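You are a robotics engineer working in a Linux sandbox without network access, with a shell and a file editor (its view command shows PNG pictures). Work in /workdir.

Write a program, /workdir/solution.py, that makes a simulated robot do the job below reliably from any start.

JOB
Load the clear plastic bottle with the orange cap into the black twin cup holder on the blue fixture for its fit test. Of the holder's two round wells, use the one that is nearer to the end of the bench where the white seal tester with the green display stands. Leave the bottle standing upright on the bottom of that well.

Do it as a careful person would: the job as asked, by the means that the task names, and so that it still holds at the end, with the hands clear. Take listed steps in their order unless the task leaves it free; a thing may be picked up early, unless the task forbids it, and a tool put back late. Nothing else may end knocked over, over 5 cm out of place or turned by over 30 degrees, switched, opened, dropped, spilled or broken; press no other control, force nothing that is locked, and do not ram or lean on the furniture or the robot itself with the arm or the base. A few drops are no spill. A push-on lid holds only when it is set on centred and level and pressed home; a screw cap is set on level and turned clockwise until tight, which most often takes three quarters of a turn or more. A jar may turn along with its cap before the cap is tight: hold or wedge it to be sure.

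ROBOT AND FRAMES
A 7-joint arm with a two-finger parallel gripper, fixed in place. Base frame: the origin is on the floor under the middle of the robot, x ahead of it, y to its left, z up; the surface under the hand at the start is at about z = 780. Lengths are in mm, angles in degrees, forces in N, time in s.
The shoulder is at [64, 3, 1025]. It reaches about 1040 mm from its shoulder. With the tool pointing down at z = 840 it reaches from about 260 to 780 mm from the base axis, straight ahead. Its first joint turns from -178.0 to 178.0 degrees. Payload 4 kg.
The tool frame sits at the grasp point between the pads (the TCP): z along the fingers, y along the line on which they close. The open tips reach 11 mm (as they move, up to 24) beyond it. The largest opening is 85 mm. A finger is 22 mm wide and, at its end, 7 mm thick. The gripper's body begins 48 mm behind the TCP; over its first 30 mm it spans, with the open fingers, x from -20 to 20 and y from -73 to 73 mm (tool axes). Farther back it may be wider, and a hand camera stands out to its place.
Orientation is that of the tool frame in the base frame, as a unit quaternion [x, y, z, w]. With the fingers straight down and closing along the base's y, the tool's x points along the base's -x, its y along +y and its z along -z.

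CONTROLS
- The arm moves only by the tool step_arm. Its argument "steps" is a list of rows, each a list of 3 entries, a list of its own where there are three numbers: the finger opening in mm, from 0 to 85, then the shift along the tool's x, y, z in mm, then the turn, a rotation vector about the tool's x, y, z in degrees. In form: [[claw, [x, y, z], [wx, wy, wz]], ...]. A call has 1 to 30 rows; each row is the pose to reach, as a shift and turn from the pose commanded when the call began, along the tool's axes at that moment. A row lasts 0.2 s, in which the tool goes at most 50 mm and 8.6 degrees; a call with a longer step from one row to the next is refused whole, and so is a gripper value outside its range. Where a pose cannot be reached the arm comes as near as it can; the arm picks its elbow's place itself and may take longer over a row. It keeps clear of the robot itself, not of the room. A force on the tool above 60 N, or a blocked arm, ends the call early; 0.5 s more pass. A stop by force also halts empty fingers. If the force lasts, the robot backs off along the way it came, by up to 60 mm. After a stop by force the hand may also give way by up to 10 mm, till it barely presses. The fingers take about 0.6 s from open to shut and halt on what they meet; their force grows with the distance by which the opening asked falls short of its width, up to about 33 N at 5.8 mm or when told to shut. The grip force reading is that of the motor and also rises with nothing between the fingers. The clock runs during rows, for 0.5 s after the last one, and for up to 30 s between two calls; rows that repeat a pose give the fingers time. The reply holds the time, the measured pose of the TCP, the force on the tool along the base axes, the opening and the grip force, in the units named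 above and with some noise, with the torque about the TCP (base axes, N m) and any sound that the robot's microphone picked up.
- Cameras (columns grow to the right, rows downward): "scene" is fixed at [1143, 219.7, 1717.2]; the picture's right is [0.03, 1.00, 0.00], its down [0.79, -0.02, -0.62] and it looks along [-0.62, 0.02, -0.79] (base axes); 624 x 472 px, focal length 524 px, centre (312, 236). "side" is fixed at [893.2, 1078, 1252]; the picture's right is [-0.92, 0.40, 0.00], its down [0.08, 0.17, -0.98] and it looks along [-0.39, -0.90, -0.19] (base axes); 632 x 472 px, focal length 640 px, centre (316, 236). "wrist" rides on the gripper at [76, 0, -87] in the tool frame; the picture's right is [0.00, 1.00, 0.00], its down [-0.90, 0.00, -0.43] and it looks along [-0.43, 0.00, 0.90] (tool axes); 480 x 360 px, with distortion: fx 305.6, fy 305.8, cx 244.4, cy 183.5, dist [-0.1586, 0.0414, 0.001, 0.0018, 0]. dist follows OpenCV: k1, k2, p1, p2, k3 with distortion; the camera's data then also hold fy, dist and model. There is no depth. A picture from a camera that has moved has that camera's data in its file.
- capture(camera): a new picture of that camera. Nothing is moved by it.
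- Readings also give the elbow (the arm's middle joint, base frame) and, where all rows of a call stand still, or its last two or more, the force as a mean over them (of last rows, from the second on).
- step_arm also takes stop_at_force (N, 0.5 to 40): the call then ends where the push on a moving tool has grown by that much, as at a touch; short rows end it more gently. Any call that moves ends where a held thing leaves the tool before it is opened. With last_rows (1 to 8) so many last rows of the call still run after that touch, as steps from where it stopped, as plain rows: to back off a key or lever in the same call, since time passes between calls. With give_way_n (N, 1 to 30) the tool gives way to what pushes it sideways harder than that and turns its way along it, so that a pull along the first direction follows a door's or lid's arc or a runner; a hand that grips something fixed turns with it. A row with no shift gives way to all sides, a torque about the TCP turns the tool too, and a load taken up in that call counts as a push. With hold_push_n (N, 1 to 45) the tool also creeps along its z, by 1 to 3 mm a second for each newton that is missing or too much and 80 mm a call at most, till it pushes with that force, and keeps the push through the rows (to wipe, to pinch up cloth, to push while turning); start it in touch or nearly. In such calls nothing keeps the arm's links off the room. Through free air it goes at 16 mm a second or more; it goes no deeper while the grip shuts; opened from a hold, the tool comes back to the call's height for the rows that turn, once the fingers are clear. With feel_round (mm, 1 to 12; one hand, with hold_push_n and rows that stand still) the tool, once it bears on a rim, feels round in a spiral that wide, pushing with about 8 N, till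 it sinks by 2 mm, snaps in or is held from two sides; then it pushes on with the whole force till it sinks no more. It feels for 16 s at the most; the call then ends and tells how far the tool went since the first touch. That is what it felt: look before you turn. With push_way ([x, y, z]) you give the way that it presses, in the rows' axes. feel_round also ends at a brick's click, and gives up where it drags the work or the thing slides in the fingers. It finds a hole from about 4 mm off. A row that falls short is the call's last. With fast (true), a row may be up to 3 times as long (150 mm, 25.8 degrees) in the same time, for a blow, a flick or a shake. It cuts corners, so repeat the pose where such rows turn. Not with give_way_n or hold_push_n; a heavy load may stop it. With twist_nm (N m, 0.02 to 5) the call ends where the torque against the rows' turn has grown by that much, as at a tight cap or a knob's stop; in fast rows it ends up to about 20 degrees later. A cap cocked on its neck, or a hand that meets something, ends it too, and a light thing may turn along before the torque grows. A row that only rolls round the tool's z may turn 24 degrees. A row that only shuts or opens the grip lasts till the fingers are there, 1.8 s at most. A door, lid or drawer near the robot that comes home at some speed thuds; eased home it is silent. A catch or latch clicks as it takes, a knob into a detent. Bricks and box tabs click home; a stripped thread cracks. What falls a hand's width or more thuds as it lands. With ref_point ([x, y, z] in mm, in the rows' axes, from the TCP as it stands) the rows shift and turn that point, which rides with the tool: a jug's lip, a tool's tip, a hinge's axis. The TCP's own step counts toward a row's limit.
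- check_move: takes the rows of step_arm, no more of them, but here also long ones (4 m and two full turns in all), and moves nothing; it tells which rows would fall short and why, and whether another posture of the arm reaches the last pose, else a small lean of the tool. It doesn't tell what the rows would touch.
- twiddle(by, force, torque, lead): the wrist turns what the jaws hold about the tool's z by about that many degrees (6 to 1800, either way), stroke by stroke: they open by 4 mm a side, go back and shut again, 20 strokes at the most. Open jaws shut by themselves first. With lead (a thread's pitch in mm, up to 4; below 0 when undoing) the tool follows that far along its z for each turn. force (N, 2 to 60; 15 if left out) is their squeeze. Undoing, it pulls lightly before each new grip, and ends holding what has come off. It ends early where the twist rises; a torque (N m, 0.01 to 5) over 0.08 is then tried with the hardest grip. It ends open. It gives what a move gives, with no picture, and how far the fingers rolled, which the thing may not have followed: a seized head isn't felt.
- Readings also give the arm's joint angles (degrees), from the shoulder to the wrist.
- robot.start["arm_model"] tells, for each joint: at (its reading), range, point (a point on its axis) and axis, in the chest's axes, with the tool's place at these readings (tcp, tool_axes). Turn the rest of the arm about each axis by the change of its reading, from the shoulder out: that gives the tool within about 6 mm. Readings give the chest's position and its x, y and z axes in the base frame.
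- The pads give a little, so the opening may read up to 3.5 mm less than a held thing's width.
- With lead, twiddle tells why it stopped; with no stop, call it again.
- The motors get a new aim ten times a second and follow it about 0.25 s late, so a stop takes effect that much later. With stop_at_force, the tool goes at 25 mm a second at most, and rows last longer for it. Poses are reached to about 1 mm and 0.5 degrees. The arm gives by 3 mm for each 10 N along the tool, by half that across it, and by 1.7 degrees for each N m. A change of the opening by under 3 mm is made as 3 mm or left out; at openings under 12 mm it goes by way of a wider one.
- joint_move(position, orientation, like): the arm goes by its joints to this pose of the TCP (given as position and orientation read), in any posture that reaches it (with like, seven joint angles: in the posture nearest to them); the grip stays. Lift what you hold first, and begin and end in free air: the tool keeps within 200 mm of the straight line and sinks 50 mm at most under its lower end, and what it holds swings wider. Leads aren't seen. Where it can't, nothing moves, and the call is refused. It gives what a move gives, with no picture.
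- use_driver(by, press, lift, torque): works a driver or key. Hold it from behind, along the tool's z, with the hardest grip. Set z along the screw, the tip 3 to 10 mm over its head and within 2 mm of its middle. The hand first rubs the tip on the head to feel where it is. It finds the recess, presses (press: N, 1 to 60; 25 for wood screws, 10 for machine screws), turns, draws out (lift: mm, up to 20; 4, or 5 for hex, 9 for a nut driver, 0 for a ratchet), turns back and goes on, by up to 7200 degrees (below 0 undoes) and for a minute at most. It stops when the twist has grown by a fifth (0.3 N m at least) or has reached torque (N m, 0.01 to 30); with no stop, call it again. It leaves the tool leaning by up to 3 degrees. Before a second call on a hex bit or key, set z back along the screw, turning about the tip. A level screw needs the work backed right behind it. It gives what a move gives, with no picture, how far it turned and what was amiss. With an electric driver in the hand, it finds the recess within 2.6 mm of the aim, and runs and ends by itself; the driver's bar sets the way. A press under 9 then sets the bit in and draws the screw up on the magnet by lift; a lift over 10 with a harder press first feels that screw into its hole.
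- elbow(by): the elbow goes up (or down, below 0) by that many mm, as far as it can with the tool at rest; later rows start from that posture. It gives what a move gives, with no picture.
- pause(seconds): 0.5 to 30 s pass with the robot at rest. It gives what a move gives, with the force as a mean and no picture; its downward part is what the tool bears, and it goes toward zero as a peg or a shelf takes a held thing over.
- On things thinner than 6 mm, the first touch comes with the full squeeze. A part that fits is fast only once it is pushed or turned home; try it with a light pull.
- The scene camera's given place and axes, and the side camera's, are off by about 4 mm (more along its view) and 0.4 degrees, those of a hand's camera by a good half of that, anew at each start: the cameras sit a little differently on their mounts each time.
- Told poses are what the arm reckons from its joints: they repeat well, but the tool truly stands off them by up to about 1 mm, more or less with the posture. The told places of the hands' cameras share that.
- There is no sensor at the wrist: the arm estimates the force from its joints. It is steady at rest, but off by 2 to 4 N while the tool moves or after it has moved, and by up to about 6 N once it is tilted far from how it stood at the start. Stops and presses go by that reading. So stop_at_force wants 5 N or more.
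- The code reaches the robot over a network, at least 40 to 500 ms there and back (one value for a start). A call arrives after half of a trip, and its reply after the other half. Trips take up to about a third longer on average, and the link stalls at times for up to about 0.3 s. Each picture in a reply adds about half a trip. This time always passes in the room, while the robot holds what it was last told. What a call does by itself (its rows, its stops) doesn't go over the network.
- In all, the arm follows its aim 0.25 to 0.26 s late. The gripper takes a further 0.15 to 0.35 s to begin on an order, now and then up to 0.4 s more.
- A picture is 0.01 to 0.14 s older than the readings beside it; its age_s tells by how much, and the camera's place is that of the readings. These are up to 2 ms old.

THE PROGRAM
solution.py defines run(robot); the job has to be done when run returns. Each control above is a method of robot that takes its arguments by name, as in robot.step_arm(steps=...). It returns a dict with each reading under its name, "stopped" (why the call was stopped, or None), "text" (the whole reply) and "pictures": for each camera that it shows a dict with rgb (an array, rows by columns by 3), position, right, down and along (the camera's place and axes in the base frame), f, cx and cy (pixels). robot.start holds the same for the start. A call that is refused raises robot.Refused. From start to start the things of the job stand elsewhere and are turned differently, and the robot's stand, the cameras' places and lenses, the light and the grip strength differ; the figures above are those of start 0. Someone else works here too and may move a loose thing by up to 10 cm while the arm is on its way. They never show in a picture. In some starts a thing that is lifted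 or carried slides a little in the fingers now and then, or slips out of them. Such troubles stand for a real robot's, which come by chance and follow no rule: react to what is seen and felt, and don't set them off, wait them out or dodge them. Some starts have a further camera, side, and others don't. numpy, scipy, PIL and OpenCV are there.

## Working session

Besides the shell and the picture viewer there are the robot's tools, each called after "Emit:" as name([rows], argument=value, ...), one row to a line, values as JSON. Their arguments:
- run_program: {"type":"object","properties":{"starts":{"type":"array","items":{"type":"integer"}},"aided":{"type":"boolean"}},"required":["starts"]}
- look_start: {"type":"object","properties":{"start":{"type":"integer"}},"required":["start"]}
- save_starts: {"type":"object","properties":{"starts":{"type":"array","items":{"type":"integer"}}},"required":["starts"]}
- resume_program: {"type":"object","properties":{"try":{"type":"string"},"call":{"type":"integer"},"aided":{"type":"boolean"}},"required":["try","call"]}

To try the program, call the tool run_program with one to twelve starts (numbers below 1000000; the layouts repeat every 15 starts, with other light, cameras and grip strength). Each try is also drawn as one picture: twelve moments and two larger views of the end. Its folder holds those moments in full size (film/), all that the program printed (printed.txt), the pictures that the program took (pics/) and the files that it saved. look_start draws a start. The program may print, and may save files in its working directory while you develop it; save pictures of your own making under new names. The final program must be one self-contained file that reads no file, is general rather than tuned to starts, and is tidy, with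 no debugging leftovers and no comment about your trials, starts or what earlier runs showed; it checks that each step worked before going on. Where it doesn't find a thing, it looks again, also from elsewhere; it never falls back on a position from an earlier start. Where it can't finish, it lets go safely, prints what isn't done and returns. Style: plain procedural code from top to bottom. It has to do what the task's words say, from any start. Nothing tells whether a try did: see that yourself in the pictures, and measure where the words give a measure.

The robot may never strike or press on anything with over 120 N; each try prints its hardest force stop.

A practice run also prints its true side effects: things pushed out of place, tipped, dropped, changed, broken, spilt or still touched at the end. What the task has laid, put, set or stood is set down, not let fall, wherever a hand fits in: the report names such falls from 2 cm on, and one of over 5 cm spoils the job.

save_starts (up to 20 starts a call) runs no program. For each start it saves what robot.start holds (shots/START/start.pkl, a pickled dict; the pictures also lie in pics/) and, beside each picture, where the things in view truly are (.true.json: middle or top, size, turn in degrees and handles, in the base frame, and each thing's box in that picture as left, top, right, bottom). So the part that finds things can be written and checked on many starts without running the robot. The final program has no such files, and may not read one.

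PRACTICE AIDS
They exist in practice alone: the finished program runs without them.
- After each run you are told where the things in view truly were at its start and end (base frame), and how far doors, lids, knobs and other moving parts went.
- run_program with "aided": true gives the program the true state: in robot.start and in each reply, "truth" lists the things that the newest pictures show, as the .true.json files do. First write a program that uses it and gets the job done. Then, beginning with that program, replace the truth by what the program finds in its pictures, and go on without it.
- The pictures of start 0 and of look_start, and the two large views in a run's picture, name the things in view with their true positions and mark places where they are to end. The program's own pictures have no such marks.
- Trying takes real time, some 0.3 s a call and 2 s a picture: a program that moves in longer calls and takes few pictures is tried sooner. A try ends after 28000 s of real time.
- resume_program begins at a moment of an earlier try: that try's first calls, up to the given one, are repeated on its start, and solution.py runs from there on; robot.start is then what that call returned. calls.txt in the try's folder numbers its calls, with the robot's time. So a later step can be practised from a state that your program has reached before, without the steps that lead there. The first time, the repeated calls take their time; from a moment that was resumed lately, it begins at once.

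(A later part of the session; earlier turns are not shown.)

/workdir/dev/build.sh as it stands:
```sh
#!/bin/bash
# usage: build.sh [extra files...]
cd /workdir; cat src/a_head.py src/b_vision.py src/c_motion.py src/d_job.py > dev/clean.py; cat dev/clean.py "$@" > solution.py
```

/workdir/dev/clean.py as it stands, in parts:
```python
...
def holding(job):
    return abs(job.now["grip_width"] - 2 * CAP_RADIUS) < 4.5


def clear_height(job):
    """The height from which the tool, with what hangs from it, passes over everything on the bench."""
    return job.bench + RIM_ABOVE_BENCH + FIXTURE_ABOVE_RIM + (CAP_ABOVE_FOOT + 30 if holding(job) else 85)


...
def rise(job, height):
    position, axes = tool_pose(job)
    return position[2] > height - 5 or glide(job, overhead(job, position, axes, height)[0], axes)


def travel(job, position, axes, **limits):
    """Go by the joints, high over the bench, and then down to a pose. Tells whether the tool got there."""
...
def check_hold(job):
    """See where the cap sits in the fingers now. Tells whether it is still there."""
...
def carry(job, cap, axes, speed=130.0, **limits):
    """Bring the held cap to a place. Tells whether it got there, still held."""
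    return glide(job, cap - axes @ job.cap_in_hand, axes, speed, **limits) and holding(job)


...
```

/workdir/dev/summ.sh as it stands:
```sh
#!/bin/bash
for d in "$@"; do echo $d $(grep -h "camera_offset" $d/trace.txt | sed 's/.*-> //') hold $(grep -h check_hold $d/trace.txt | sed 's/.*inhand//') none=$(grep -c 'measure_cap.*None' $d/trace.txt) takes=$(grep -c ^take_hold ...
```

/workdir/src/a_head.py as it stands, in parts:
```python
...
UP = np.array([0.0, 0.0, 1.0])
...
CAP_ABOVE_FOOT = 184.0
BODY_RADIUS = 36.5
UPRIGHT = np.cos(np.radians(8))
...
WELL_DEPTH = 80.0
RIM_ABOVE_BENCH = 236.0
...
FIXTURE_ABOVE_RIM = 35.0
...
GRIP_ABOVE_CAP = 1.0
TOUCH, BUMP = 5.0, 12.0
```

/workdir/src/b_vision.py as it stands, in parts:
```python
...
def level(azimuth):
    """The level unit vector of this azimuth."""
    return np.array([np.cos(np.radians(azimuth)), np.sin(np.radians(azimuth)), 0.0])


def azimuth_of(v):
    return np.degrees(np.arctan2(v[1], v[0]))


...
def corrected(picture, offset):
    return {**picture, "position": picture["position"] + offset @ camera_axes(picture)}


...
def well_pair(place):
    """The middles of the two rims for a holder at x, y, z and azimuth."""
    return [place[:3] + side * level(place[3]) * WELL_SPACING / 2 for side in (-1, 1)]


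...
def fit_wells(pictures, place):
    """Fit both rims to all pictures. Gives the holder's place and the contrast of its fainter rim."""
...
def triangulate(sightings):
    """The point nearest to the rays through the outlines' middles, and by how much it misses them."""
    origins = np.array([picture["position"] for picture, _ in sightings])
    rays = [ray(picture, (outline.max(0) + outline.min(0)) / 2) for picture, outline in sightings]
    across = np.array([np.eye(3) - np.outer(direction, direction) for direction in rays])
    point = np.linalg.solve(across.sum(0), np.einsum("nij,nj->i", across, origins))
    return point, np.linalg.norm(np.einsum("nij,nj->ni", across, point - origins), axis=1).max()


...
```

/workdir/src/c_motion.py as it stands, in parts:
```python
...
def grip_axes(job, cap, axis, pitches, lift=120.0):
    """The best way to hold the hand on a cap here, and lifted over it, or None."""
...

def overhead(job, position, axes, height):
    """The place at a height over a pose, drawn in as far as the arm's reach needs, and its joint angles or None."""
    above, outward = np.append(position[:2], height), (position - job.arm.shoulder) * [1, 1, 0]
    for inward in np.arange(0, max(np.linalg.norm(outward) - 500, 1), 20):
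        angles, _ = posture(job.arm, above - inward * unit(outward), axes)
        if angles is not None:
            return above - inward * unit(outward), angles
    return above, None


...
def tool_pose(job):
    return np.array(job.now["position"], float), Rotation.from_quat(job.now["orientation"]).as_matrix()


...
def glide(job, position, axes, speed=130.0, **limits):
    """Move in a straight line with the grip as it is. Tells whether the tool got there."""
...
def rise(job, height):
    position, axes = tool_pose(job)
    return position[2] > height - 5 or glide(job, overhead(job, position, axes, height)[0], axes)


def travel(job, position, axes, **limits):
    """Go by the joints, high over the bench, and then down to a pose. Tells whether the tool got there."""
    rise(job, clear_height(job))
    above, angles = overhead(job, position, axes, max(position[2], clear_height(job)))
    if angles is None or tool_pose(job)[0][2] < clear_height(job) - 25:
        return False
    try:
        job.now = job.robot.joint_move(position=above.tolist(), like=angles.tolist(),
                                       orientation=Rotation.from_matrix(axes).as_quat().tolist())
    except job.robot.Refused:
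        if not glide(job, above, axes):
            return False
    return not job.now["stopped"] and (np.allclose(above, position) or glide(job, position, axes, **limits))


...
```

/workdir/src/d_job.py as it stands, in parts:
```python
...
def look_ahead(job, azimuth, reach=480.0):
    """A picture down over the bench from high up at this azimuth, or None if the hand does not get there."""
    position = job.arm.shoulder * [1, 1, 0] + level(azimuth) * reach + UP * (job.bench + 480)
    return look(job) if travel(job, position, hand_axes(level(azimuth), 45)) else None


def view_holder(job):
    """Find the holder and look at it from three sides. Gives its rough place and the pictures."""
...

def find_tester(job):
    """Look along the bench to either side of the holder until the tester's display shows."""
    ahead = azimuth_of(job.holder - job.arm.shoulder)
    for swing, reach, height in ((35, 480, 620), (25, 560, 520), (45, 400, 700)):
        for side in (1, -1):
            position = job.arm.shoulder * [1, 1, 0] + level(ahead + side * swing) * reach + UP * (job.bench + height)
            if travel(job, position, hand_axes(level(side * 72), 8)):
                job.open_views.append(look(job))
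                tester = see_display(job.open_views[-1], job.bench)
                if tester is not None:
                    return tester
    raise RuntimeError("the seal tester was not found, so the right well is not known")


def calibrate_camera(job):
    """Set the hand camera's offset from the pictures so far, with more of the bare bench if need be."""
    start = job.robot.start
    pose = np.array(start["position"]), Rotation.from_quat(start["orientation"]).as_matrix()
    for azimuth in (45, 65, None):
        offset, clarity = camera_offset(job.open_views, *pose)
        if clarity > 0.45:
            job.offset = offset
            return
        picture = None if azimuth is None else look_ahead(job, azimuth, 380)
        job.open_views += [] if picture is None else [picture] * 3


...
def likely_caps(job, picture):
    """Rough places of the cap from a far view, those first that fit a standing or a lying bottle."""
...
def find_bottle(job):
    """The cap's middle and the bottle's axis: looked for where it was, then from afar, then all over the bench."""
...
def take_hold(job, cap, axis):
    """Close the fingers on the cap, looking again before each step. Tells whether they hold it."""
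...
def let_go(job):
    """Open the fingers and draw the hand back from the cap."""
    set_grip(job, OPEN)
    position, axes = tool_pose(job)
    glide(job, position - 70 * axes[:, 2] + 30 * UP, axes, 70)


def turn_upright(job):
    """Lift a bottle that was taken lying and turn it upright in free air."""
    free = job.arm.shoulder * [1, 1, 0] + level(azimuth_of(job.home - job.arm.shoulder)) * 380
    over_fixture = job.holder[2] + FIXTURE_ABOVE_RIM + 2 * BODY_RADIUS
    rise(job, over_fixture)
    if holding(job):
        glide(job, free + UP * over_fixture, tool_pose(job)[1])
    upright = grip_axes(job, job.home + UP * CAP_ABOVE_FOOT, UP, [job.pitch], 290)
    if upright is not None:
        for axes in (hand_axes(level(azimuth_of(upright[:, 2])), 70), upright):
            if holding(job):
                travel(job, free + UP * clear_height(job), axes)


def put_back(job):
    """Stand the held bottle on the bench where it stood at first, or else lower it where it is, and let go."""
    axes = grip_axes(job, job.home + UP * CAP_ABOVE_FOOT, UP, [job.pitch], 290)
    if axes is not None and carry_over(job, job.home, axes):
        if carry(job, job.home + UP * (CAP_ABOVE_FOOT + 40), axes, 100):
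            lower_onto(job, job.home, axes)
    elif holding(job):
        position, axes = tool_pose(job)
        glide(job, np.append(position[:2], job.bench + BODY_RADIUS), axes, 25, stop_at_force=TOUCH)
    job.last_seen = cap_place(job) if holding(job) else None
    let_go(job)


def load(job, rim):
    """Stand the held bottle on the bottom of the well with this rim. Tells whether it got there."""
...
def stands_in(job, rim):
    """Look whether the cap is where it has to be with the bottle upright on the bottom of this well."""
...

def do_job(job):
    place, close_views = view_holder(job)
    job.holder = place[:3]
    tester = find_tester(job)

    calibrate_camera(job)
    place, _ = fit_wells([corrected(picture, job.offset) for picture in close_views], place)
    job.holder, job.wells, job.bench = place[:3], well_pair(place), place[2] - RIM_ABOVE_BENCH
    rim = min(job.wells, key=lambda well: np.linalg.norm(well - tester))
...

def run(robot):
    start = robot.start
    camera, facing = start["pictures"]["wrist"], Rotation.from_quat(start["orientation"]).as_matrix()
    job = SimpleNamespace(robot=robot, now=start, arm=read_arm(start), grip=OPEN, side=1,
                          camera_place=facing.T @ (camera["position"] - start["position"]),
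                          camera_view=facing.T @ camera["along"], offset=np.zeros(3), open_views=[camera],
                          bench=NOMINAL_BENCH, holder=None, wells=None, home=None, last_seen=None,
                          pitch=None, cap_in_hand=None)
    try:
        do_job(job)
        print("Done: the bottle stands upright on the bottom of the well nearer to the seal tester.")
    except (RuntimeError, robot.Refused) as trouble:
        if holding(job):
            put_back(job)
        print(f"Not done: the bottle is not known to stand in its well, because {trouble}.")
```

```bash
cd /workdir && dev/summ.sh runs/016_*; for d in runs/016_*; do echo $d $(grep -h "^take_hold" $d/trace.txt | cut -c1-40) $(grep -c REFUSED $d/trace.txt) $(grep -c "travel.*False" $d/trace.txt); done; grep -v "grip_axes" runs/016_start102/trace.txt | cut -c1-210
```

```text
runs/016_start100 ([2.1, -0.3, 3.4],0.70) hold [-0.23, 0.0, 0.43] [-0.37, 0.0, 0.63] none=0 takes=1 left=0 lowers=1
runs/016_start101 ([2.8, 1.4, -7.2],0.74) hold [0.7, 0.0, -0.41] [0.07, -0.0, 0.05] none=0 takes=1 left=0 lowers=1
runs/016_start102 ([-2.1, -2.2, -5.2],0.66) hold [-13.3, -0.0, 6.6] [-12.8, -0.0, 6.3] none=0 takes=1 left=0 lowers=1
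runs/016_start103 ([-1.1, 1.5, 1.4],0.66) hold [-1.2, 0.0, -0.4] [-1.3, 0.0, -0.3] none=0 takes=1 left=0 lowers=1
runs/016_start104 ([-1.4, -0.9, -3.1],0.67) hold [-0.26, -0.0, -0.03] [-0.45, -0.0, -0.23] none=0 takes=1 left=0 lowers=1
runs/016_start105 ([1.4, -2.1, -3.5],0.71) hold [-0.69, -0.0, 0.67] [-0.6, -0.0, 0.48] none=0 takes=1 left=0 lowers=1
runs/016_start106 ([-1.9, -2.3, -1.8],0.68) hold [-4.3, 0.0, 2.0] [-4.5, 0.0, 1.9] none=0 takes=1 left=0 lowers=1
runs/016_start107 ([0.4, -1.3, -2.7],0.70) hold [-1.0, 0.0, 2.6] [0.2, 0.0, 1.4] none=0 takes=1 left=0 lowers=1
runs/016_start108 ([-0.62, -0.81, -0.97],0.70) hold [-0.92, -0.0, 0.04] [-0.74, -0.0, -0.12] none=0 takes=1 left=0 lowers=1
runs/016_start109 ([0.47, 0.44, 0.37],0.76) hold [-1.4, 0.0, -0.0] [-1.3, 0.0, 0.1] none=0 takes=1 left=0 lowers=1
runs/016_start110 ([0.9, -1.7, 1.3],0.69) hold [-1.1, 0.0, 1.1] [-0.93, 0.0, 1.0] none=0 takes=1 left=0 lowers=1
runs/016_start111 ([-1.4, 0.6, -2.9],0.71) hold [-0.3, 0.0, 0.72] [-0.23, 0.0, 0.3] none=0 takes=1 left=0 lowers=1
runs/016_start100 take_hold([368.7, 229.5, 963.1],[0.0, 0. 0 0
runs/016_start101 take_hold([363.6, 424.2, 964.8],[0.0, 0. 0 0
runs/016_start102 take_hold([249.3, 225.8, 963.7],[0.0, 0. 0 0
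runs/016_start103 take_hold([405.3, 160.3, 964.3],[0.0, 0. 0 0
runs/016_start104 take_hold([438.5, 344.9, 962.7],[0.0, 0. 0 0
runs/016_start105 take_hold([457.0, 545.4, 965.6],[0.0, 0. 0 0
runs/016_start106 take_hold([372.3, 237.4, 964.6],[0.0, 0. 0 0
runs/016_start107 take_hold([329.3, 332.9, 963.6],[0.0, 0. 0 0
runs/016_start108 take_hold([443.9, 99.5, 964.0],[0.0, 0.0 0 0
runs/016_start109 take_hold([396.2, 124.2, 964.8],[0.0, 0. 0 0
runs/016_start110 take_hold([329.9, 200.1, 965.4],[0.0, 0. 0 0
runs/016_start111 take_hold([372.9, 143.5, 963.8],[0.0, 0. 0 0
 rough_holder() -> [990.0, -50.0, 1016.0]
 travel([539.3, -25.8, 1260.0],[0.71, -0.04, -0.71]) -> True @8.3 [539.6, -25.8, 1259.6] w85.3 F[-0.4, 0.1, -1.9] q[-7, -7, -3, 90, -1, 52, 1]  
 look() -> pic #0
 rough_holder() -> [800.0, 50.0, 1016.0]
 fit_wells() -> ([829.3, 63.0, 1006.6, 97.8],0.78)
 glide([733.3, 56.2, 1184.0],[0.7, 0.06, -0.71]) -> True @11.5 [732.4, 57.4, 1184.3] w85.3 F[-1.9, -0.8, -2.0] q[2, 20, -3, 73, 2, 42, -1]  
 look() -> pic #1
 glide([755.5, 33.2, 1136.8],[0.65, 0.27, -0.71]) -> True @13.2 [755.5, 32.5, 1137.5] w85.3 F[-1.5, -0.2, -0.6] q[-18, 28, -20, 72, -14, 41, 34]  
 look() -> pic #2
 glide([752.1, 82.3, 1136.8],[0.69, -0.16, -0.71]) -> True @15.6 [752.6, 82.9, 1136.4] w85.3 F[0.4, -0.6, -1.2] q[30, 27, 25, 73, 10, 41, -30]  
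 look() -> pic #3
 fit_wells() -> ([826.2, 61.7, 1009.9, 97.5],0.76)
view_holder() -> ([826.2, 61.7, 1009.9, 97.5],(pic,pic,pic))
 travel([429.8, 305.9, 1400.0],[0.31, 0.94, -0.14]) -> True @22.5 [430.1, 305.6, 1399.8] w85.3 F[-0.9, 1.6, 0.2] q[3, -5, 0, 96, -82, 70, 87]  
 look() -> pic #4
 see_display() -> [743.9, 1321.3, 830.0]
find_tester() -> [743.9, 1321.3, 830.0]
camera_offset() -> ([-2.1, -2.2, -5.2],0.66)
fit_wells() -> ([826.3, 63.6, 1015.7, 97.6],0.76)
likely_caps(pic) -> ([255.0, 217.5, 963.7])
  travel([242.9, 190.8, 1233.3],[0.16, 0.39, -0.91]) -> True @27.1 [242.8, 190.6, 1233.6] w85.3 F[-0.3, 0.7, 0.6] q[26, -21, 0, 93, -16, 88, 39]  
  look() -> pic #5
 inspect([255.0, 217.5, 963.7]) -> ([249.3, 225.8, 963.7],[0.0, 0.0, 1.0])
find_bottle() -> ([249.3, 225.8, 963.7],[0.0, 0.0, 1.0])
  glide([249.3, 225.8, 1083.7],[-0.56, 0.66, -0.5]) -> True @35.3 [249.3, 226.3, 1082.9] w85.3 F[-1.9, 1.0, 0.2] q[2, 16, -1, 112, -44, 96, 141]  
 travel([249.3, 225.8, 1083.7],[-0.56, 0.66, -0.5]) -> True @35.3 [249.3, 226.3, 1082.9] w85.3 F[-1.9, 1.0, 0.2] q[2, 16, -1, 112, -44, 96, 141]  
  look() -> pic #6
 measure_cap([249.3, 225.8, 963.7],[0.0, 0.0, 1.0]) -> [249.6, 223.3, 964.3]
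 glide([274.7, 193.4, 1008.8],[-0.56, 0.66, -0.5],25) -> True @39.6 [275.2, 193.3, 1009.3] w85.3 F[-1.6, 0.0, 1.7] q[-2, 26, 1, 114, -40, 90, 151]  
  look() -> pic #7
 measure_cap([249.6, 223.3, 964.3],[0.0, 0.0, 1.0]) -> [249.7, 223.4, 963.5]
 glide([249.7, 223.4, 964.5],[-0.56, 0.66, -0.5],25) -> True @42.8 [249.4, 223.9, 964.3] w85.3 F[-1.4, 0.8, 1.3] q[2, 29, -2, 121, -44, 80, 156]  
  look() -> pic #8
 measure_cap([249.7, 223.4, 963.5],[0.0, 0.0, 1.0]) -> [249.5, 223.6, 963.0]
 set_grip(0.00) -> None @45.2 [249.4, 223.7, 964.4] w40.7 F[-1.4, 0.7, 1.3] q[2, 29, -2, 121, -44, 80, 156]  
take_hold([249.3, 225.8, 963.7],[0.0, 0.0, 1.0]) -> True
  glide([249.4, 223.7, 1264.7],[-0.56, 0.66, -0.5]) -> True @48.4 [248.2, 222.7, 1265.2] w40.7 F[-0.3, 0.7, 0.6] q[-11, 7, -16, 87, -51, 118, 113]  
  glide([819.9, 112.8, 1266.1],[0.76, 0.41, -0.5],130.00) -> True @53.8 [820.4, 114.1, 1267.0] w40.7 F[0.3, -0.1, -3.1] q[4, 30, 11, 54, -46, 49, 48]  
    look() -> pic #9
   measure_cap([820.2, 114.0, 1265.6]) -> [819.0, 114.7, 1252.2]
  check_hold() -> True inhand [-13.3, -0.0, 6.6]
 carry_over([819.8, 112.7, 935.7],[0.76, 0.41, -0.5]) -> True
 glide([820.6, 113.1, 1229.5],[0.76, 0.41, -0.5],50) -> True @55.4 [820.9, 113.2, 1229.7] w40.7 F[-0.7, 0.7, -1.7] q[3, 30, 8, 61, -48, 43, 53]  
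  glide([820.6, 113.1, 1141.5],[0.76, 0.41, -0.5],25) -> True @59.7 [820.8, 112.7, 1140.7] w40.7 F[-0.3, 0.5, -2.1] q[-2, 32, -1, 74, -58, 31, 70]  
  glide([820.6, 113.1, 1126.5],[0.76, 0.41, -0.5],8) -> False @62.4 [819.9, 113.3, 1133.7] w40.7 F[-1.1, -0.3, -1.0] q[-2, 32, 0, 75, -60, 30, 72] stopped in row 10: the force on the tool changed by as much as 
    look() -> pic #10
   measure_cap([819.1, 112.9, 1118.9]) -> [818.5, 113.9, 1119.5]
  check_hold() -> True inhand [-12.8, -0.0, 6.3]
 lower_onto([819.8, 112.7, 935.7],[0.76, 0.41, -0.5]) -> True
load([819.8, 112.7, 1015.7]) -> True
set_grip(85.00) -> None @64.2 [820.2, 113.0, 1133.2] w85.3 F[-1.3, -0.3, -1.7] q[-2, 32, 0, 75, -60, 31, 72]  
glide([766.9, 84.0, 1198.2],[0.76, 0.41, -0.5],70) -> True @66.4 [766.9, 83.5, 1199.0] w85.3 F[-0.6, 0.9, -1.1] q[-4, 23, 3, 78, -55, 38, 67]  
 glide([722.1, 60.8, 1224.8],[0.76, 0.41, -0.5]) -> True @67.7 [722.1, 61.7, 1224.4] w85.3 F[-0.8, 1.4, -1.3] q[-7, 17, 3, 82, -55, 42, 68]  
  look() -> pic #11
 measure_cap([819.8, 112.7, 1119.7]) -> [819.5, 116.6, 1120.6]
stands_in([819.8, 112.7, 1015.7]) -> True
```

View /workdir/runs/016_start102/film.png

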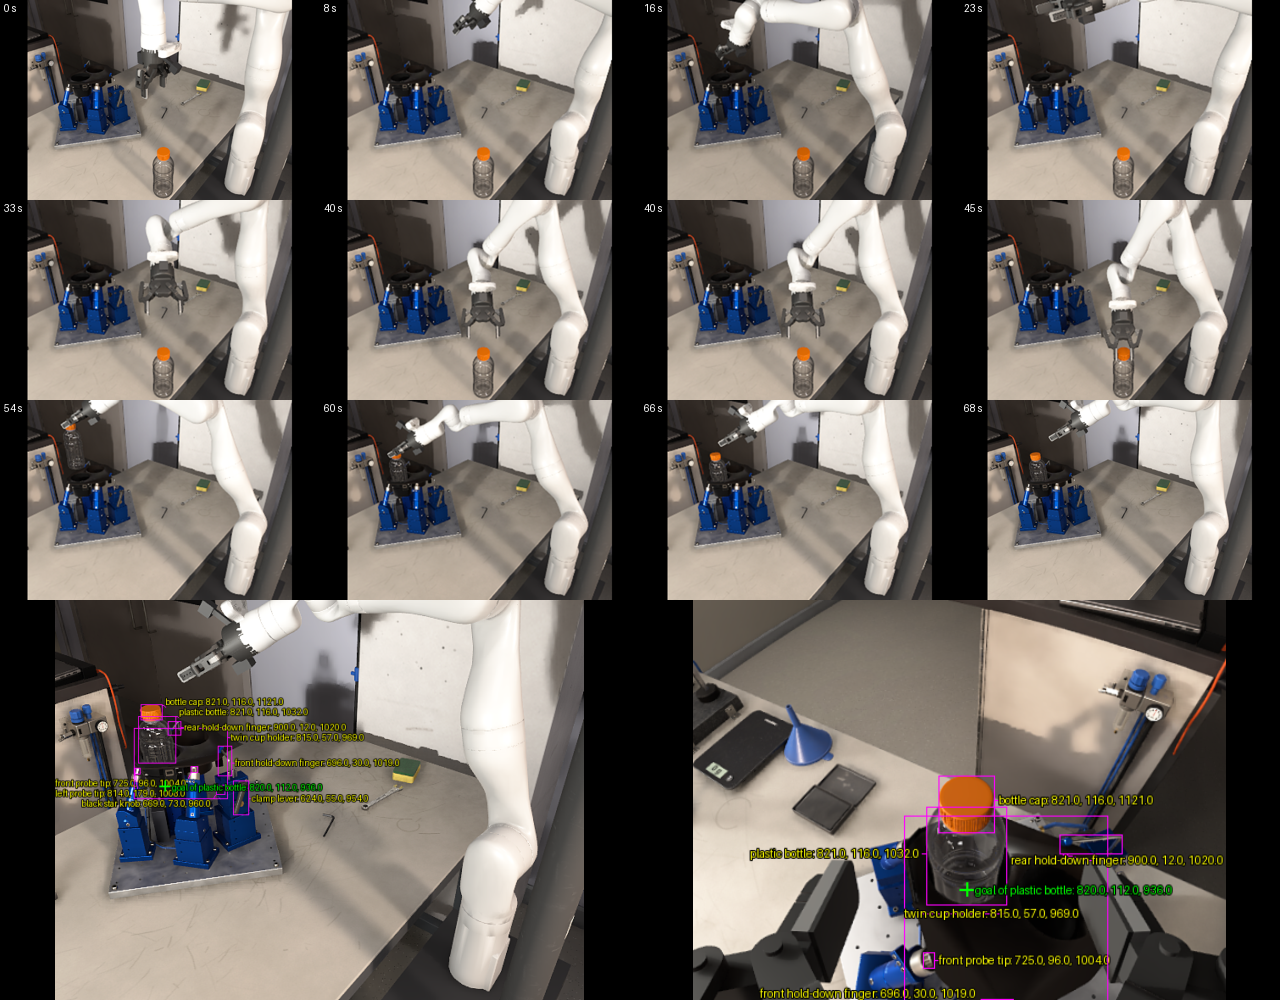

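```bash
cd /workdir && cat > dev/midlook.py <<'E'


def carry_over(job, foot, axes):
    above = np.append(foot[:2], clear_height(job))
    if not rise(job, above[2]) and not holding(job):
        return False
    check_hold(job)
    if not carry(job, above, axes) and not (holding(job) and travel(job, above - axes @ job.cap_in_hand, axes)):
        return False
    return check_hold(job)
E
dev/build.sh dev/trace.py dev/midlook.py; dev/summ.sh runs/009_start29 runs/009_start32; grep -h "left the tool" runs/*_start26/trace.txt | cut -c1-260
```

```text
runs/009_start29 ([-1.8, 1.7, 1.4],0.76) hold [-16.3, -0.0, 9.4] [-15.9, -0.0, 8.6] none=0 takes=1 left=0 lowers=1
runs/009_start32 ([0.7, -1.3, 0.9],0.73) hold [-5.9, -0.0, 2.5] [-5.8, -0.0, 1.7] none=0 takes=1 left=0 lowers=1
  glide([363.3, 423.6, 1255.6],[-0.07, 0.86, -0.5]) -> False @42.6 [363.7, 422.6, 1159.1] w26.9 F[0.8, 0.8, -0.7] q[15, 11, -12, 103, -65, 59, 101] stopped in row 9: the held thing left the tool; the commanded pose is now the measured one 
```

Emit:
run_program(starts=[102,29,26], aided=true)

```text
start 102: the program ran to its end; ended at 70 s after 33 calls; force stops 0; side effects: none; picture: runs/017_start102/film.png
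truly, at the start (base frame, mm): plastic bottle middle [250.0, 224.0, 875.0], turned -131.0 degrees; front cup well top [820.0, 112.0, 936.0], turned -129.0 degrees; bottle cap middle [250.0, 224.0, 965.0], turned -131.0 degrees; clamp lever middle [624.0, 55.0, 954.0], turned to 0.0 degrees (shut 0.0, open 75.0); black star knob middle [669.0, 73.0, 960.0], turned to 0.0 degrees (shut 0.0, open 270.0); brass thumb screw middle [636.0, 47.0, 921.0], turned to 0.0 degrees (shut 0.0, open 360.0); front hold-down finger middle [696.0, 30.0, 1019.0], turned to 0.0 degrees (shut 0.0, open 80.0); front probe tip middle [725.0, 96.0, 1004.0], slid to 3.2 (shut 0.0, open 4.0)
truly, at the end (base frame, mm): plastic bottle middle [822.0, 115.0, 1032.0], turned 128.0 degrees; front cup well top [820.0, 112.0, 936.0], turned -129.0 degrees; bottle cap middle [821.0, 115.0, 1121.0], turned 128.0 degrees; front hold-down finger middle [696.0, 30.0, 1019.0], turned to 0.0 degrees (shut 0.0, open 80.0); front probe tip middle [725.0, 96.0, 1004.0], slid to 3.4 (shut 0.0, open 4.0); twin cup holder middle [815.0, 57.0, 969.0], turned -129.0 degrees; left probe tip middle [814.0, 179.0, 1008.0], slid to 2.9 (shut 0.0, open 4.0); black star knob middle [669.0, 73.0, 960.0], turned to 0.0 degrees (shut 0.0, open 270.0); rear hold-down finger middle [900.0, 12.0, 1020.0], turned to -0.0 degrees (shut 0.0, open 80.0); clamp lever middle [624.0, 55.0, 954.0], turned to 0.0 degrees (shut 0.0, open 75.0); rear steel lock screw middle [905.0, -44.0, 964.0], turned to 0.0 degrees (shut 0.0, open 180.0)
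truly, parts that move: clamp lever turns from 0 (shut) to 75 (open) degrees: 0 at the start, 0 to 0 on the way, 0 at the end; black star knob turns from 0 (shut) to 270 (open) degrees: 0 at the start, 0 to 0 on the way, 0 at the end; brass thumb screw turns from 0 (shut) to 360 (open) degrees: 0 at the start, 0 to 0 on the way, 0 at the end; front hold-down finger turns from 0 (shut) to 80 (open) degrees: 0 at the start, 0 to 0 on the way, 0 at the end; front probe tip slides from 0 (shut) to 4 (open) mm: 3.2 at the start, 3.2 to 3.4 on the way, 3.4 at the end; left probe tip slides from 0 (shut) to 4 (open) mm: 3 at the start, 2.9 to 3 on the way, 2.9 at the end; rear hold-down finger turns from 0 (shut) to 80 (open) degrees: -0 at the start, -0 to -0 on the way, -0 at the end; rear steel lock screw turns from 0 (shut) to 180 (open) degrees: 0 at the start, 0 to 0 on the way, 0 at the end
Done: the bottle stands upright on the bottom of the well nearer to the seal tester.

start 29: the program ran to its end; ended at 77 s after 32 calls; force stops 0; side effects: none; picture: runs/017_start29/film.png
truly, at the start (base frame, mm): plastic bottle middle [439.0, 344.0, 875.0], turned 8.0 degrees; front cup well top [820.0, 62.0, 936.0], turned -129.0 degrees; bottle cap middle [439.0, 344.0, 965.0], turned 8.0 degrees
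truly, at the end (base frame, mm): plastic bottle middle [819.0, 63.0, 1032.0], turned -50.0 degrees; front cup well top [820.0, 62.0, 936.0], turned -129.0 degrees; bottle cap middle [819.0, 63.0, 1121.0], turned -50.0 degrees; front hold-down finger middle [696.0, -20.0, 1019.0], turned to 0.0 degrees (shut 0.0, open 80.0); front probe tip middle [725.0, 46.0, 1004.0], slid to 3.4 (shut 0.0, open 4.0); twin cup holder middle [815.0, 7.0, 969.0], turned -129.0 degrees; left probe tip middle [814.0, 129.0, 1008.0], slid to 2.9 (shut 0.0, open 4.0); black star knob middle [669.0, 23.0, 960.0], turned to 0.0 degrees (shut 0.0, open 270.0); rear hold-down finger middle [900.0, -38.0, 1020.0], turned to -0.0 degrees (shut 0.0, open 80.0); clamp lever middle [624.0, 5.0, 954.0], turned to 0.0 degrees (shut 0.0, open 75.0); rear steel lock screw middle [905.0, -94.0, 964.0], turned to 0.0 degrees (shut 0.0, open 180.0)
truly, parts that move: front hold-down finger turns from 0 (shut) to 80 (open) degrees: 0 at the start, 0 to 0 on the way, 0 at the end; clamp lever turns from 0 (shut) to 75 (open) degrees: 0 at the start, 0 to 0 on the way, 0 at the end; front probe tip slides from 0 (shut) to 4 (open) mm: 3.2 at the start, 3.2 to 3.4 on the way, 3.4 at the end; black star knob turns from 0 (shut) to 270 (open) degrees: 0 at the start, 0 to 0 on the way, 0 at the end; left probe tip slides from 0 (shut) to 4 (open) mm: 3 at the start, 2.9 to 3 on the way, 2.9 at the end; rear hold-down finger turns from 0 (shut) to 80 (open) degrees: -0 at the start, -0 to -0 on the way, -0 at the end; rear steel lock screw turns from 0 (shut) to 180 (open) degrees: 0 at the start, 0 to 0 on the way, 0 at the end; front finger sleeve slides from 0 (shut) to 1 (open) mm: 0.1 at the start, 0.1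 to 0.1 on the way, 0.1 at the end
Done: the bottle stands upright on the bottom of the well nearer to the seal tester.

start 26: the program ran to its end; ended at 78 s after 34 calls; force stops 0; side effects: none; picture: runs/017_start26/film.png
truly, at the start (base frame, mm): plastic bottle middle [363.0, 424.0, 875.0], turned -124.0 degrees; clamp lever middle [624.0, 5.0, 954.0], turned to 0.0 degrees (shut 0.0, open 75.0); front hold-down finger middle [696.0, -20.0, 1019.0], turned to 0.0 degrees (shut 0.0, open 80.0); black star knob middle [669.0, 23.0, 960.0], turned to 0.0 degrees (shut 0.0, open 270.0); brass thumb screw middle [636.0, -3.0, 921.0], turned to 0.0 degrees (shut 0.0, open 360.0); front probe tip middle [725.0, 46.0, 1004.0], slid to 3.2 (shut 0.0, open 4.0); bottle cap middle [363.0, 424.0, 965.0], turned -124.0 degrees
truly, at the end (base frame, mm): plastic bottle middle [820.0, 61.0, 1032.0], turned 166.0 degrees; bottle cap middle [820.0, 61.0, 1121.0], turned 166.0 degrees; front hold-down finger middle [696.0, -20.0, 1019.0], turned to 0.0 degrees (shut 0.0, open 80.0); front probe tip middle [725.0, 46.0, 1004.0], slid to 3.4 (shut 0.0, open 4.0); twin cup holder middle [815.0, 7.0, 969.0], turned -129.0 degrees; left probe tip middle [814.0, 129.0, 1008.0], slid to 2.9 (shut 0.0, open 4.0); black star knob middle [669.0, 23.0, 960.0], turned to 0.0 degrees (shut 0.0, open 270.0); rear hold-down finger middle [900.0, -38.0, 1020.0], turned to -0.0 degrees (shut 0.0, open 80.0); clamp lever middle [624.0, 5.0, 954.0], turned to 0.0 degrees (shut 0.0, open 75.0); rear steel lock screw middle [905.0, -94.0, 964.0], turned to 0.0 degrees (shut 0.0, open 180.0)
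truly, parts that move: clamp lever turns from 0 (shut) to 75 (open) degrees: 0 at the start, 0 to 0 on the way, 0 at the end; front hold-down finger turns from 0 (shut) to 80 (open) degrees: 0 at the start, 0 to 0 on the way, 0 at the end; black star knob turns from 0 (shut) to 270 (open) degrees: 0 at the start, 0 to 0 on the way, 0 at the end; brass thumb screw turns from 0 (shut) to 360 (open) degrees: 0 at the start, 0 to 0 on the way, 0 at the end; front probe tip slides from 0 (shut) to 4 (open) mm: 3.2 at the start, 3.2 to 3.4 on the way, 3.4 at the end; left probe tip slides from 0 (shut) to 4 (open) mm: 3 at the start, 2.9 to 3 on the way, 2.9 at the end; rear hold-down finger turns from 0 (shut) to 80 (open) degrees: -0 at the start, -0 to -0 on the way, -0 at the end; rear steel lock screw turns from 0 (shut) to 180 (open) degrees: 0 at the start, 0 to 0 on the way, 0 at the end
Done: the bottle stands upright on the bottom of the well nearer to the seal tester.
```

```bash
cd /workdir && dev/summ.sh runs/017_*; sed -n '/^take_hold/,$p' runs/017_start26/trace.txt | cut -c1-200 | head -20
```

```text
runs/017_start102 ([-2.1, -2.2, -5.2],0.66) hold [-16.2, -0.0, 9.4] [-15.6, -0.0, 7.5] [-15.9, -0.0, 6.9] none=0 takes=1 left=0 lowers=1
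runs/017_start26 ([1.9, 0.7, 2.1],0.74) hold [-1.7, -0.0, 1.3] [-1.4, 0.0, 1.2] [-1.5, 0.0, 0.8] none=0 takes=1 left=0 lowers=1
runs/017_start29 ([-1.8, 1.7, 1.4],0.76) hold [0.02, -0.0, 0.47] [0.28, -0.0, 0.3] [0.24, -0.0, -0.26] none=0 takes=1 left=0 lowers=1
take_hold([361.5, 423.7, 964.5],[0.0, 0.0, 1.0]) -> True
 grip_axes([819.5, 62.1, 1120.5],[0.0, 0.0, 1.0],(30),145.00) -> [0.79, 0.36, -0.5]
 glide([362.7, 423.7, 1265.5],[-0.06, 0.86, -0.5]) -> True @55.5 [362.4, 422.5, 1265.7] w41.3 F[2.1, -0.6, -0.9] q[24, 6, -2, 88, -59, 69, 83]  
   look() -> pic #10
  measure_cap([362.4, 422.1, 1264.1]) -> [362.3, 422.8, 1263.6]
 check_hold() -> True inhand [-1.7, -0.0, 1.3]
 glide([819.3, 62.0, 1267.6],[0.79, 0.36, -0.5],130.00) -> True @61.6 [820.3, 63.0, 1266.5] w41.3 F[0.1, 1.4, -1.0] q[6, 30, 23, 56, -55, 51, 52]  
   look() -> pic #11
  measure_cap([820.5, 63.1, 1264.4]) -> [820.8, 62.8, 1264.7]
 check_hold() -> True inhand [-1.4, 0.0, 1.2]
 glide([819.2, 62.0, 1217.3],[0.79, 0.36, -0.5],50) -> True @63.9 [819.1, 62.4, 1217.4] w41.3 F[2.4, 1.2, -0.7] q[7, 30, 22, 65, -60, 45, 60]  
  glide([819.2, 62.0, 1129.3],[0.79, 0.36, -0.5],25) -> True @68.6 [819.2, 61.9, 1129.0] w41.3 F[0.6, 1.8, 0.1] q[3, 32, 14, 77, -71, 36, 78]  
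  glide([819.2, 62.0, 1114.3],[0.79, 0.36, -0.5],8) -> False @71.6 [818.7, 61.3, 1120.8] w41.3 F[1.7, 1.1, 1.4] q[3, 32, 14, 79, -74, 35, 82] stopped in row 11: the force on the tool changed by as muc
    look() -> pic #12
   measure_cap([819.0, 61.5, 1119.0]) -> [818.9, 60.7, 1119.1]
  check_hold() -> True inhand [-1.5, 0.0, 0.8]
 lower_onto([819.5, 62.1, 936.5],[0.79, 0.36, -0.5]) -> True
load([819.5, 62.1, 1016.5]) -> True
set_grip(85.00) -> None @74.0 [819.0, 62.3, 1120.7] w85.0 F[2.1, 0.7, 0.5] q[3, 32, 14, 79, -74, 35, 82]  
glide([763.8, 36.9, 1185.5],[0.79, 0.36, -0.5],70) -> True @76.3 [763.7, 35.7, 1186.3] w85.0 F[2.4, 1.9, -1.3] q[2, 23, 17, 82, -66, 41, 75]  
```

```bash
cd /workdir && python3 - <<'E'
def sub(path, old, new):
    s=open(path).read(); assert s.count(old)==1,(path,old[:60],s.count(old)); open(path,'w').write(s.replace(old,new))
M,J,V='src/c_motion.py','src/d_job.py','src/b_vision.py'
sub(M,'''def overhead(job,''','''def around(job, azimuth, reach, height):
    """The place at this azimuth and distance from the arm's first axis, at this height."""
    return job.arm.shoulder * [1, 1, 0] + level(azimuth) * reach + UP * height


def overhead(job,''')
sub(M,'''    position, axes = tool_pose(job)
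    return position[2] > height - 5 or glide(job, overhead(job, position, axes, height)[0], axes)
''','''    """Go up to a height, toward the middle of the arm's reach if it falls short. Tells whether it got there."""
    position, axes = tool_pose(job)
    if position[2] < height - 5:
        glide(job, overhead(job, position, axes, height)[0], axes)
    if tool_pose(job)[0][2] < height - 25 and not job.now["stopped"]:
        glide(job, around(job, azimuth_of(position - job.arm.shoulder), EASY_REACH, height), axes)
    return tool_pose(job)[0][2] >= height - 25
''')
sub(M,'''    rise(job, clear_height(job))
    above, angles = overhead(job, position, axes, max(position[2], clear_height(job)))
    if angles is None or tool_pose(job)[0][2] < clear_height(job) - 25:
        return False
''','''    above, angles = overhead(job, position, axes, max(position[2], clear_height(job)))
    if angles is None or not rise(job, clear_height(job)):
        return False
''')
sub('src/a_head.py','''TOUCH, BUMP = 5.0, 12.0
''','''EASY_REACH = 380.0

# The forces, in N, that end a move: as the bottle is set down, and as the open hand meets something.
TOUCH, BUMP = 5.0, 12.0
''')
sub(J,'''    position = job.arm.shoulder * [1, 1, 0] + level(azimuth) * reach + UP * (job.bench + 480)
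''','''    position = around(job, azimuth, reach, job.bench + 480)
''')
sub(J,'''            position = job.arm.shoulder * [1, 1, 0] + level(ahead + side * swing) * reach + UP * (job.bench + height)
''','''            position = around(job, ahead + side * swing, reach, job.bench + height)
''')
sub(J,'''        picture = None if azimuth is None else look_ahead(job, azimuth, 380)
        job.open_views += [] if picture is None else [picture] * 3
''','''        picture = None if azimuth is None else look_ahead(job, azimuth, EASY_REACH)
        if picture is not None:
            job.open_views += [picture] * 3
''')
sub(J,'''    if not rise(job, above[2]) and not holding(job):
        return False
''','''    if not (rise(job, above[2]) and holding(job)):
        return False
''')
sub(J,'''    free = job.arm.shoulder * [1, 1, 0] + level(azimuth_of(job.home - job.arm.shoulder)) * 380
    over_fixture = job.holder[2] + FIXTURE_ABOVE_RIM + 2 * BODY_RADIUS
    rise(job, over_fixture)
    if holding(job):
        glide(job, free + UP * over_fixture, tool_pose(job)[1])
''','''    free = around(job, azimuth_of(job.home - job.arm.shoulder), EASY_REACH, 0)
    over_fixture = job.holder[2] + FIXTURE_ABOVE_RIM + 2 * BODY_RADIUS
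    if rise(job, over_fixture) and holding(job):
        glide(job, free + UP * over_fixture, tool_pose(job)[1])
''')
s=open(J).read()
a=s.index('def do_job'); b=s.index('def run(robot)')
s=s[:a]+'''def choose_well(job, place, tester):
    """Take the holder to be at this place. Gives the rim of the well that is nearer to the tester."""
    job.holder, job.wells, job.bench = place[:3], well_pair(place), place[2] - RIM_ABOVE_BENCH
    return min(job.wells, key=lambda well: np.linalg.norm(well - tester))


def do_job(job):
    place, close_views = view_holder(job)
    tester = find_tester(job, place[:3])
    calibrate_camera(job)
    place, _ = fit_wells([corrected(picture, job.offset) for picture in close_views], place)
    rim = choose_well(job, place, tester)

    first = likely_caps(job, job.robot.start["pictures"]["scene"])
    job.last_seen = first[0] if first else None
    for _ in range(10):
        cap, axis = find_bottle(job)
        if job.home is None:
            job.home = np.append(cap[:2], job.bench)
        if not take_hold(job, cap, axis):
            let_go(job)
        elif axis[2] <= UPRIGHT:
            turn_upright(job)
            put_back(job)
        elif load(job, rim):
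            let_go(job)
            if stands_in(job, rim):
                return
            job.last_seen = rim + UP * (CAP_ABOVE_FOOT - WELL_DEPTH)
        else:
            would_not_go_in = holding(job)
            put_back(job)
            if would_not_go_in:
                rim = choose_well(job, view_holder(job)[0], tester)
    raise RuntimeError("the bottle could not be seated in ten attempts")


'''+s[b:]
open(J,'w').write(s)
sub(J,'''def find_tester(job):''','''def find_tester(job, holder):''')
sub(J,'''    ahead = azimuth_of(job.holder - job.arm.shoulder)
    for swing''','''    ahead = azimuth_of(holder - job.arm.shoulder)
    for swing''')
sub(J,'''    """Stand the held bottle on the bench where it stood at first, or else lower it where it is, and let go."""
    axes = grip_axes(job, job.home + UP * CAP_ABOVE_FOOT, UP, [job.pitch], 290)
    if axes is not None and carry_over(job, job.home, axes):
''','''    """Stand the bottle, if still held, where it stood at first, or else lower it where it is, and let go."""
    axes = grip_axes(job, job.home + UP * CAP_ABOVE_FOOT, UP, [job.pitch], 290)
    if holding(job) and axes is not None and carry_over(job, job.home, axes):
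''')
sub(V,'''    point = np.linalg.solve(across.sum(0), np.einsum("nij,nj->i", across, origins))''','''    point = np.linalg.pinv(across.sum(0)) @ np.einsum("nij,nj->i", across, origins)''')
E
dev/build.sh && awk 'length>120{print FILENAME": "FNR": "length}' solution.py; python3 -m pyflakes solution.py 2>&1 | head; sed -n '/^def take_hold/,/^def cap_place/p;/^def put_back/,/^def load/p' solution.py
```

```text
python3.13: No module named pyflakes
def take_hold(job, cap, axis):
    """Close the fingers on the cap, looking again before each step. Tells whether they hold it."""
    job.last_seen = cap
    axes = grip_axes(job, cap, axis, STANDING_PITCHES if axis[2] > UPRIGHT else FALLEN_PITCHES)
    if axes is None:
        raise RuntimeError("the hand cannot get at the bottle's cap")
    job.pitch = -np.degrees(np.arcsin(axis @ axes[:, 2]))
    if not travel(job, cap + UP * 120, axes, stop_at_force=BUMP):
        return False
    for standoff in (UP * 120, UP * 22 - 45 * axes[:, 2], axis * GRIP_ABOVE_CAP):
        near_enough = max(2.0, 0.15 * np.linalg.norm(standoff))
        for attempt in range(4):
            there = np.linalg.norm(tool_pose(job)[0] - cap - standoff) < near_enough
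            if there and attempt > 0:
                break
            if not there and not glide(job, cap + standoff, axes, 25, stop_at_force=BUMP):
                return False
            cap = measure_cap(job, cap, axis)
            if cap is None:
                return False
            job.last_seen = cap
    set_grip(job, SHUT)
    position, facing = tool_pose(job)
    job.cap_in_hand = facing.T @ (cap - position) * [1, 0, 1]
    return holding(job)


def cap_place(job):
def put_back(job):
    """Stand the bottle, if still held, where it stood at first, or else lower it where it is, and let go."""
    axes = grip_axes(job, job.home + UP * CAP_ABOVE_FOOT, UP, [job.pitch], 290)
    if holding(job) and axes is not None and carry_over(job, job.home, axes):
        if carry(job, job.home + UP * (CAP_ABOVE_FOOT + 40), axes, 100):
            lower_onto(job, job.home, axes)
    elif holding(job):
        position, axes = tool_pose(job)
        glide(job, np.append(position[:2], job.bench + BODY_RADIUS), axes, 25, stop_at_force=TOUCH)
    job.last_seen = cap_place(job) if holding(job) else None
    let_go(job)


def load(job, rim):
```

```bash
cd /workdir && cat > dev/wrongrim.py <<'E'


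_choose=choose_well; _wrong=[False]
def choose_well(job, place, tester):
    if not _wrong[0]:
        _wrong[0]=True; place=place+[-28,-8,0,0]; print('HARNESS wrong rim')
    return _choose(job, place, tester)
E
dev/build.sh dev/trace.py dev/wrongrim.py
```

```text
(no output)
```

Emit:
run_program(starts=[5], aided=true)

```text
start 5: the program ran to its end; ended at 184 s after 98 calls; force stops 0; side effects: none; picture: runs/018_start5/film.png
truly, at the start (base frame, mm): plastic bottle middle [329.0, 198.0, 875.0], turned -162.0 degrees; clamp lever middle [624.0, 5.0, 954.0], turned to 0.0 degrees (shut 0.0, open 75.0); front hold-down finger middle [696.0, -20.0, 1019.0], turned to 0.0 degrees (shut 0.0, open 80.0); black star knob middle [669.0, 23.0, 960.0], turned to 0.0 degrees (shut 0.0, open 270.0); hex key middle [602.0, -210.0, 782.0], turned -70.0 degrees; spanner middle [505.0, -420.0, 784.0], turned -96.0 degrees
truly, at the end (base frame, mm): plastic bottle middle [819.0, 61.0, 1032.0], turned 107.0 degrees; front cup well top [820.0, 62.0, 936.0], turned -129.0 degrees; bottle cap middle [819.0, 61.0, 1121.0], turned 107.0 degrees; front hold-down finger middle [696.0, -20.0, 1019.0], turned to 0.0 degrees (shut 0.0, open 80.0); front probe tip middle [725.0, 46.0, 1004.0], slid to 3.4 (shut 0.0, open 4.0); twin cup holder middle [815.0, 7.0, 969.0], turned -129.0 degrees; left probe tip middle [814.0, 129.0, 1008.0], slid to 2.9 (shut 0.0, open 4.0); black star knob middle [669.0, 23.0, 960.0], turned to 0.0 degrees (shut 0.0, open 270.0); rear hold-down finger middle [900.0, -38.0, 1020.0], turned to -0.0 degrees (shut 0.0, open 80.0); clamp lever middle [624.0, 5.0, 954.0], turned to 0.0 degrees (shut 0.0, open 75.0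); rear steel lock screw middle [905.0, -94.0, 964.0], turned to 0.0 degrees (shut 0.0, open 180.0)
truly, parts that move: clamp lever turns from 0 (shut) to 75 (open) degrees: 0 at the start, 0 to 0 on the way, 0 at the end; front hold-down finger turns from 0 (shut) to 80 (open) degrees: 0 at the start, 0 to 0 on the way, 0 at the end; black star knob turns from 0 (shut) to 270 (open) degrees: 0 at the start, 0 to 0 on the way, 0 at the end; front probe tip slides from 0 (shut) to 4 (open) mm: 3.2 at the start, 3.2 to 3.4 on the way, 3.4 at the end; left probe tip slides from 0 (shut) to 4 (open) mm: 3 at the start, 2.9 to 3 on the way, 2.9 at the end; rear hold-down finger turns from 0 (shut) to 80 (open) degrees: -0 at the start, -0 to -0 on the way, -0 at the end; rear steel lock screw turns from 0 (shut) to 180 (open) degrees: 0 at the start, 0 to 0 on the way, 0 at the end; front finger sleeve slides from 0 (shut) to 1 (open) mm: 0.1 at the start, -0 to 0.1 on the way, -0 at the end
HARNESS wrong rim
Done: the bottle stands upright on the bottom of the well nearer to the seal tester.
```

```bash
cd /workdir && sed -i 's/^DROP_RANGE=.*/DROP_RANGE=(0.1,0.6)/' dev/drop.py && dev/build.sh dev/trace.py dev/drop.py
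```

```text
(no output)
```

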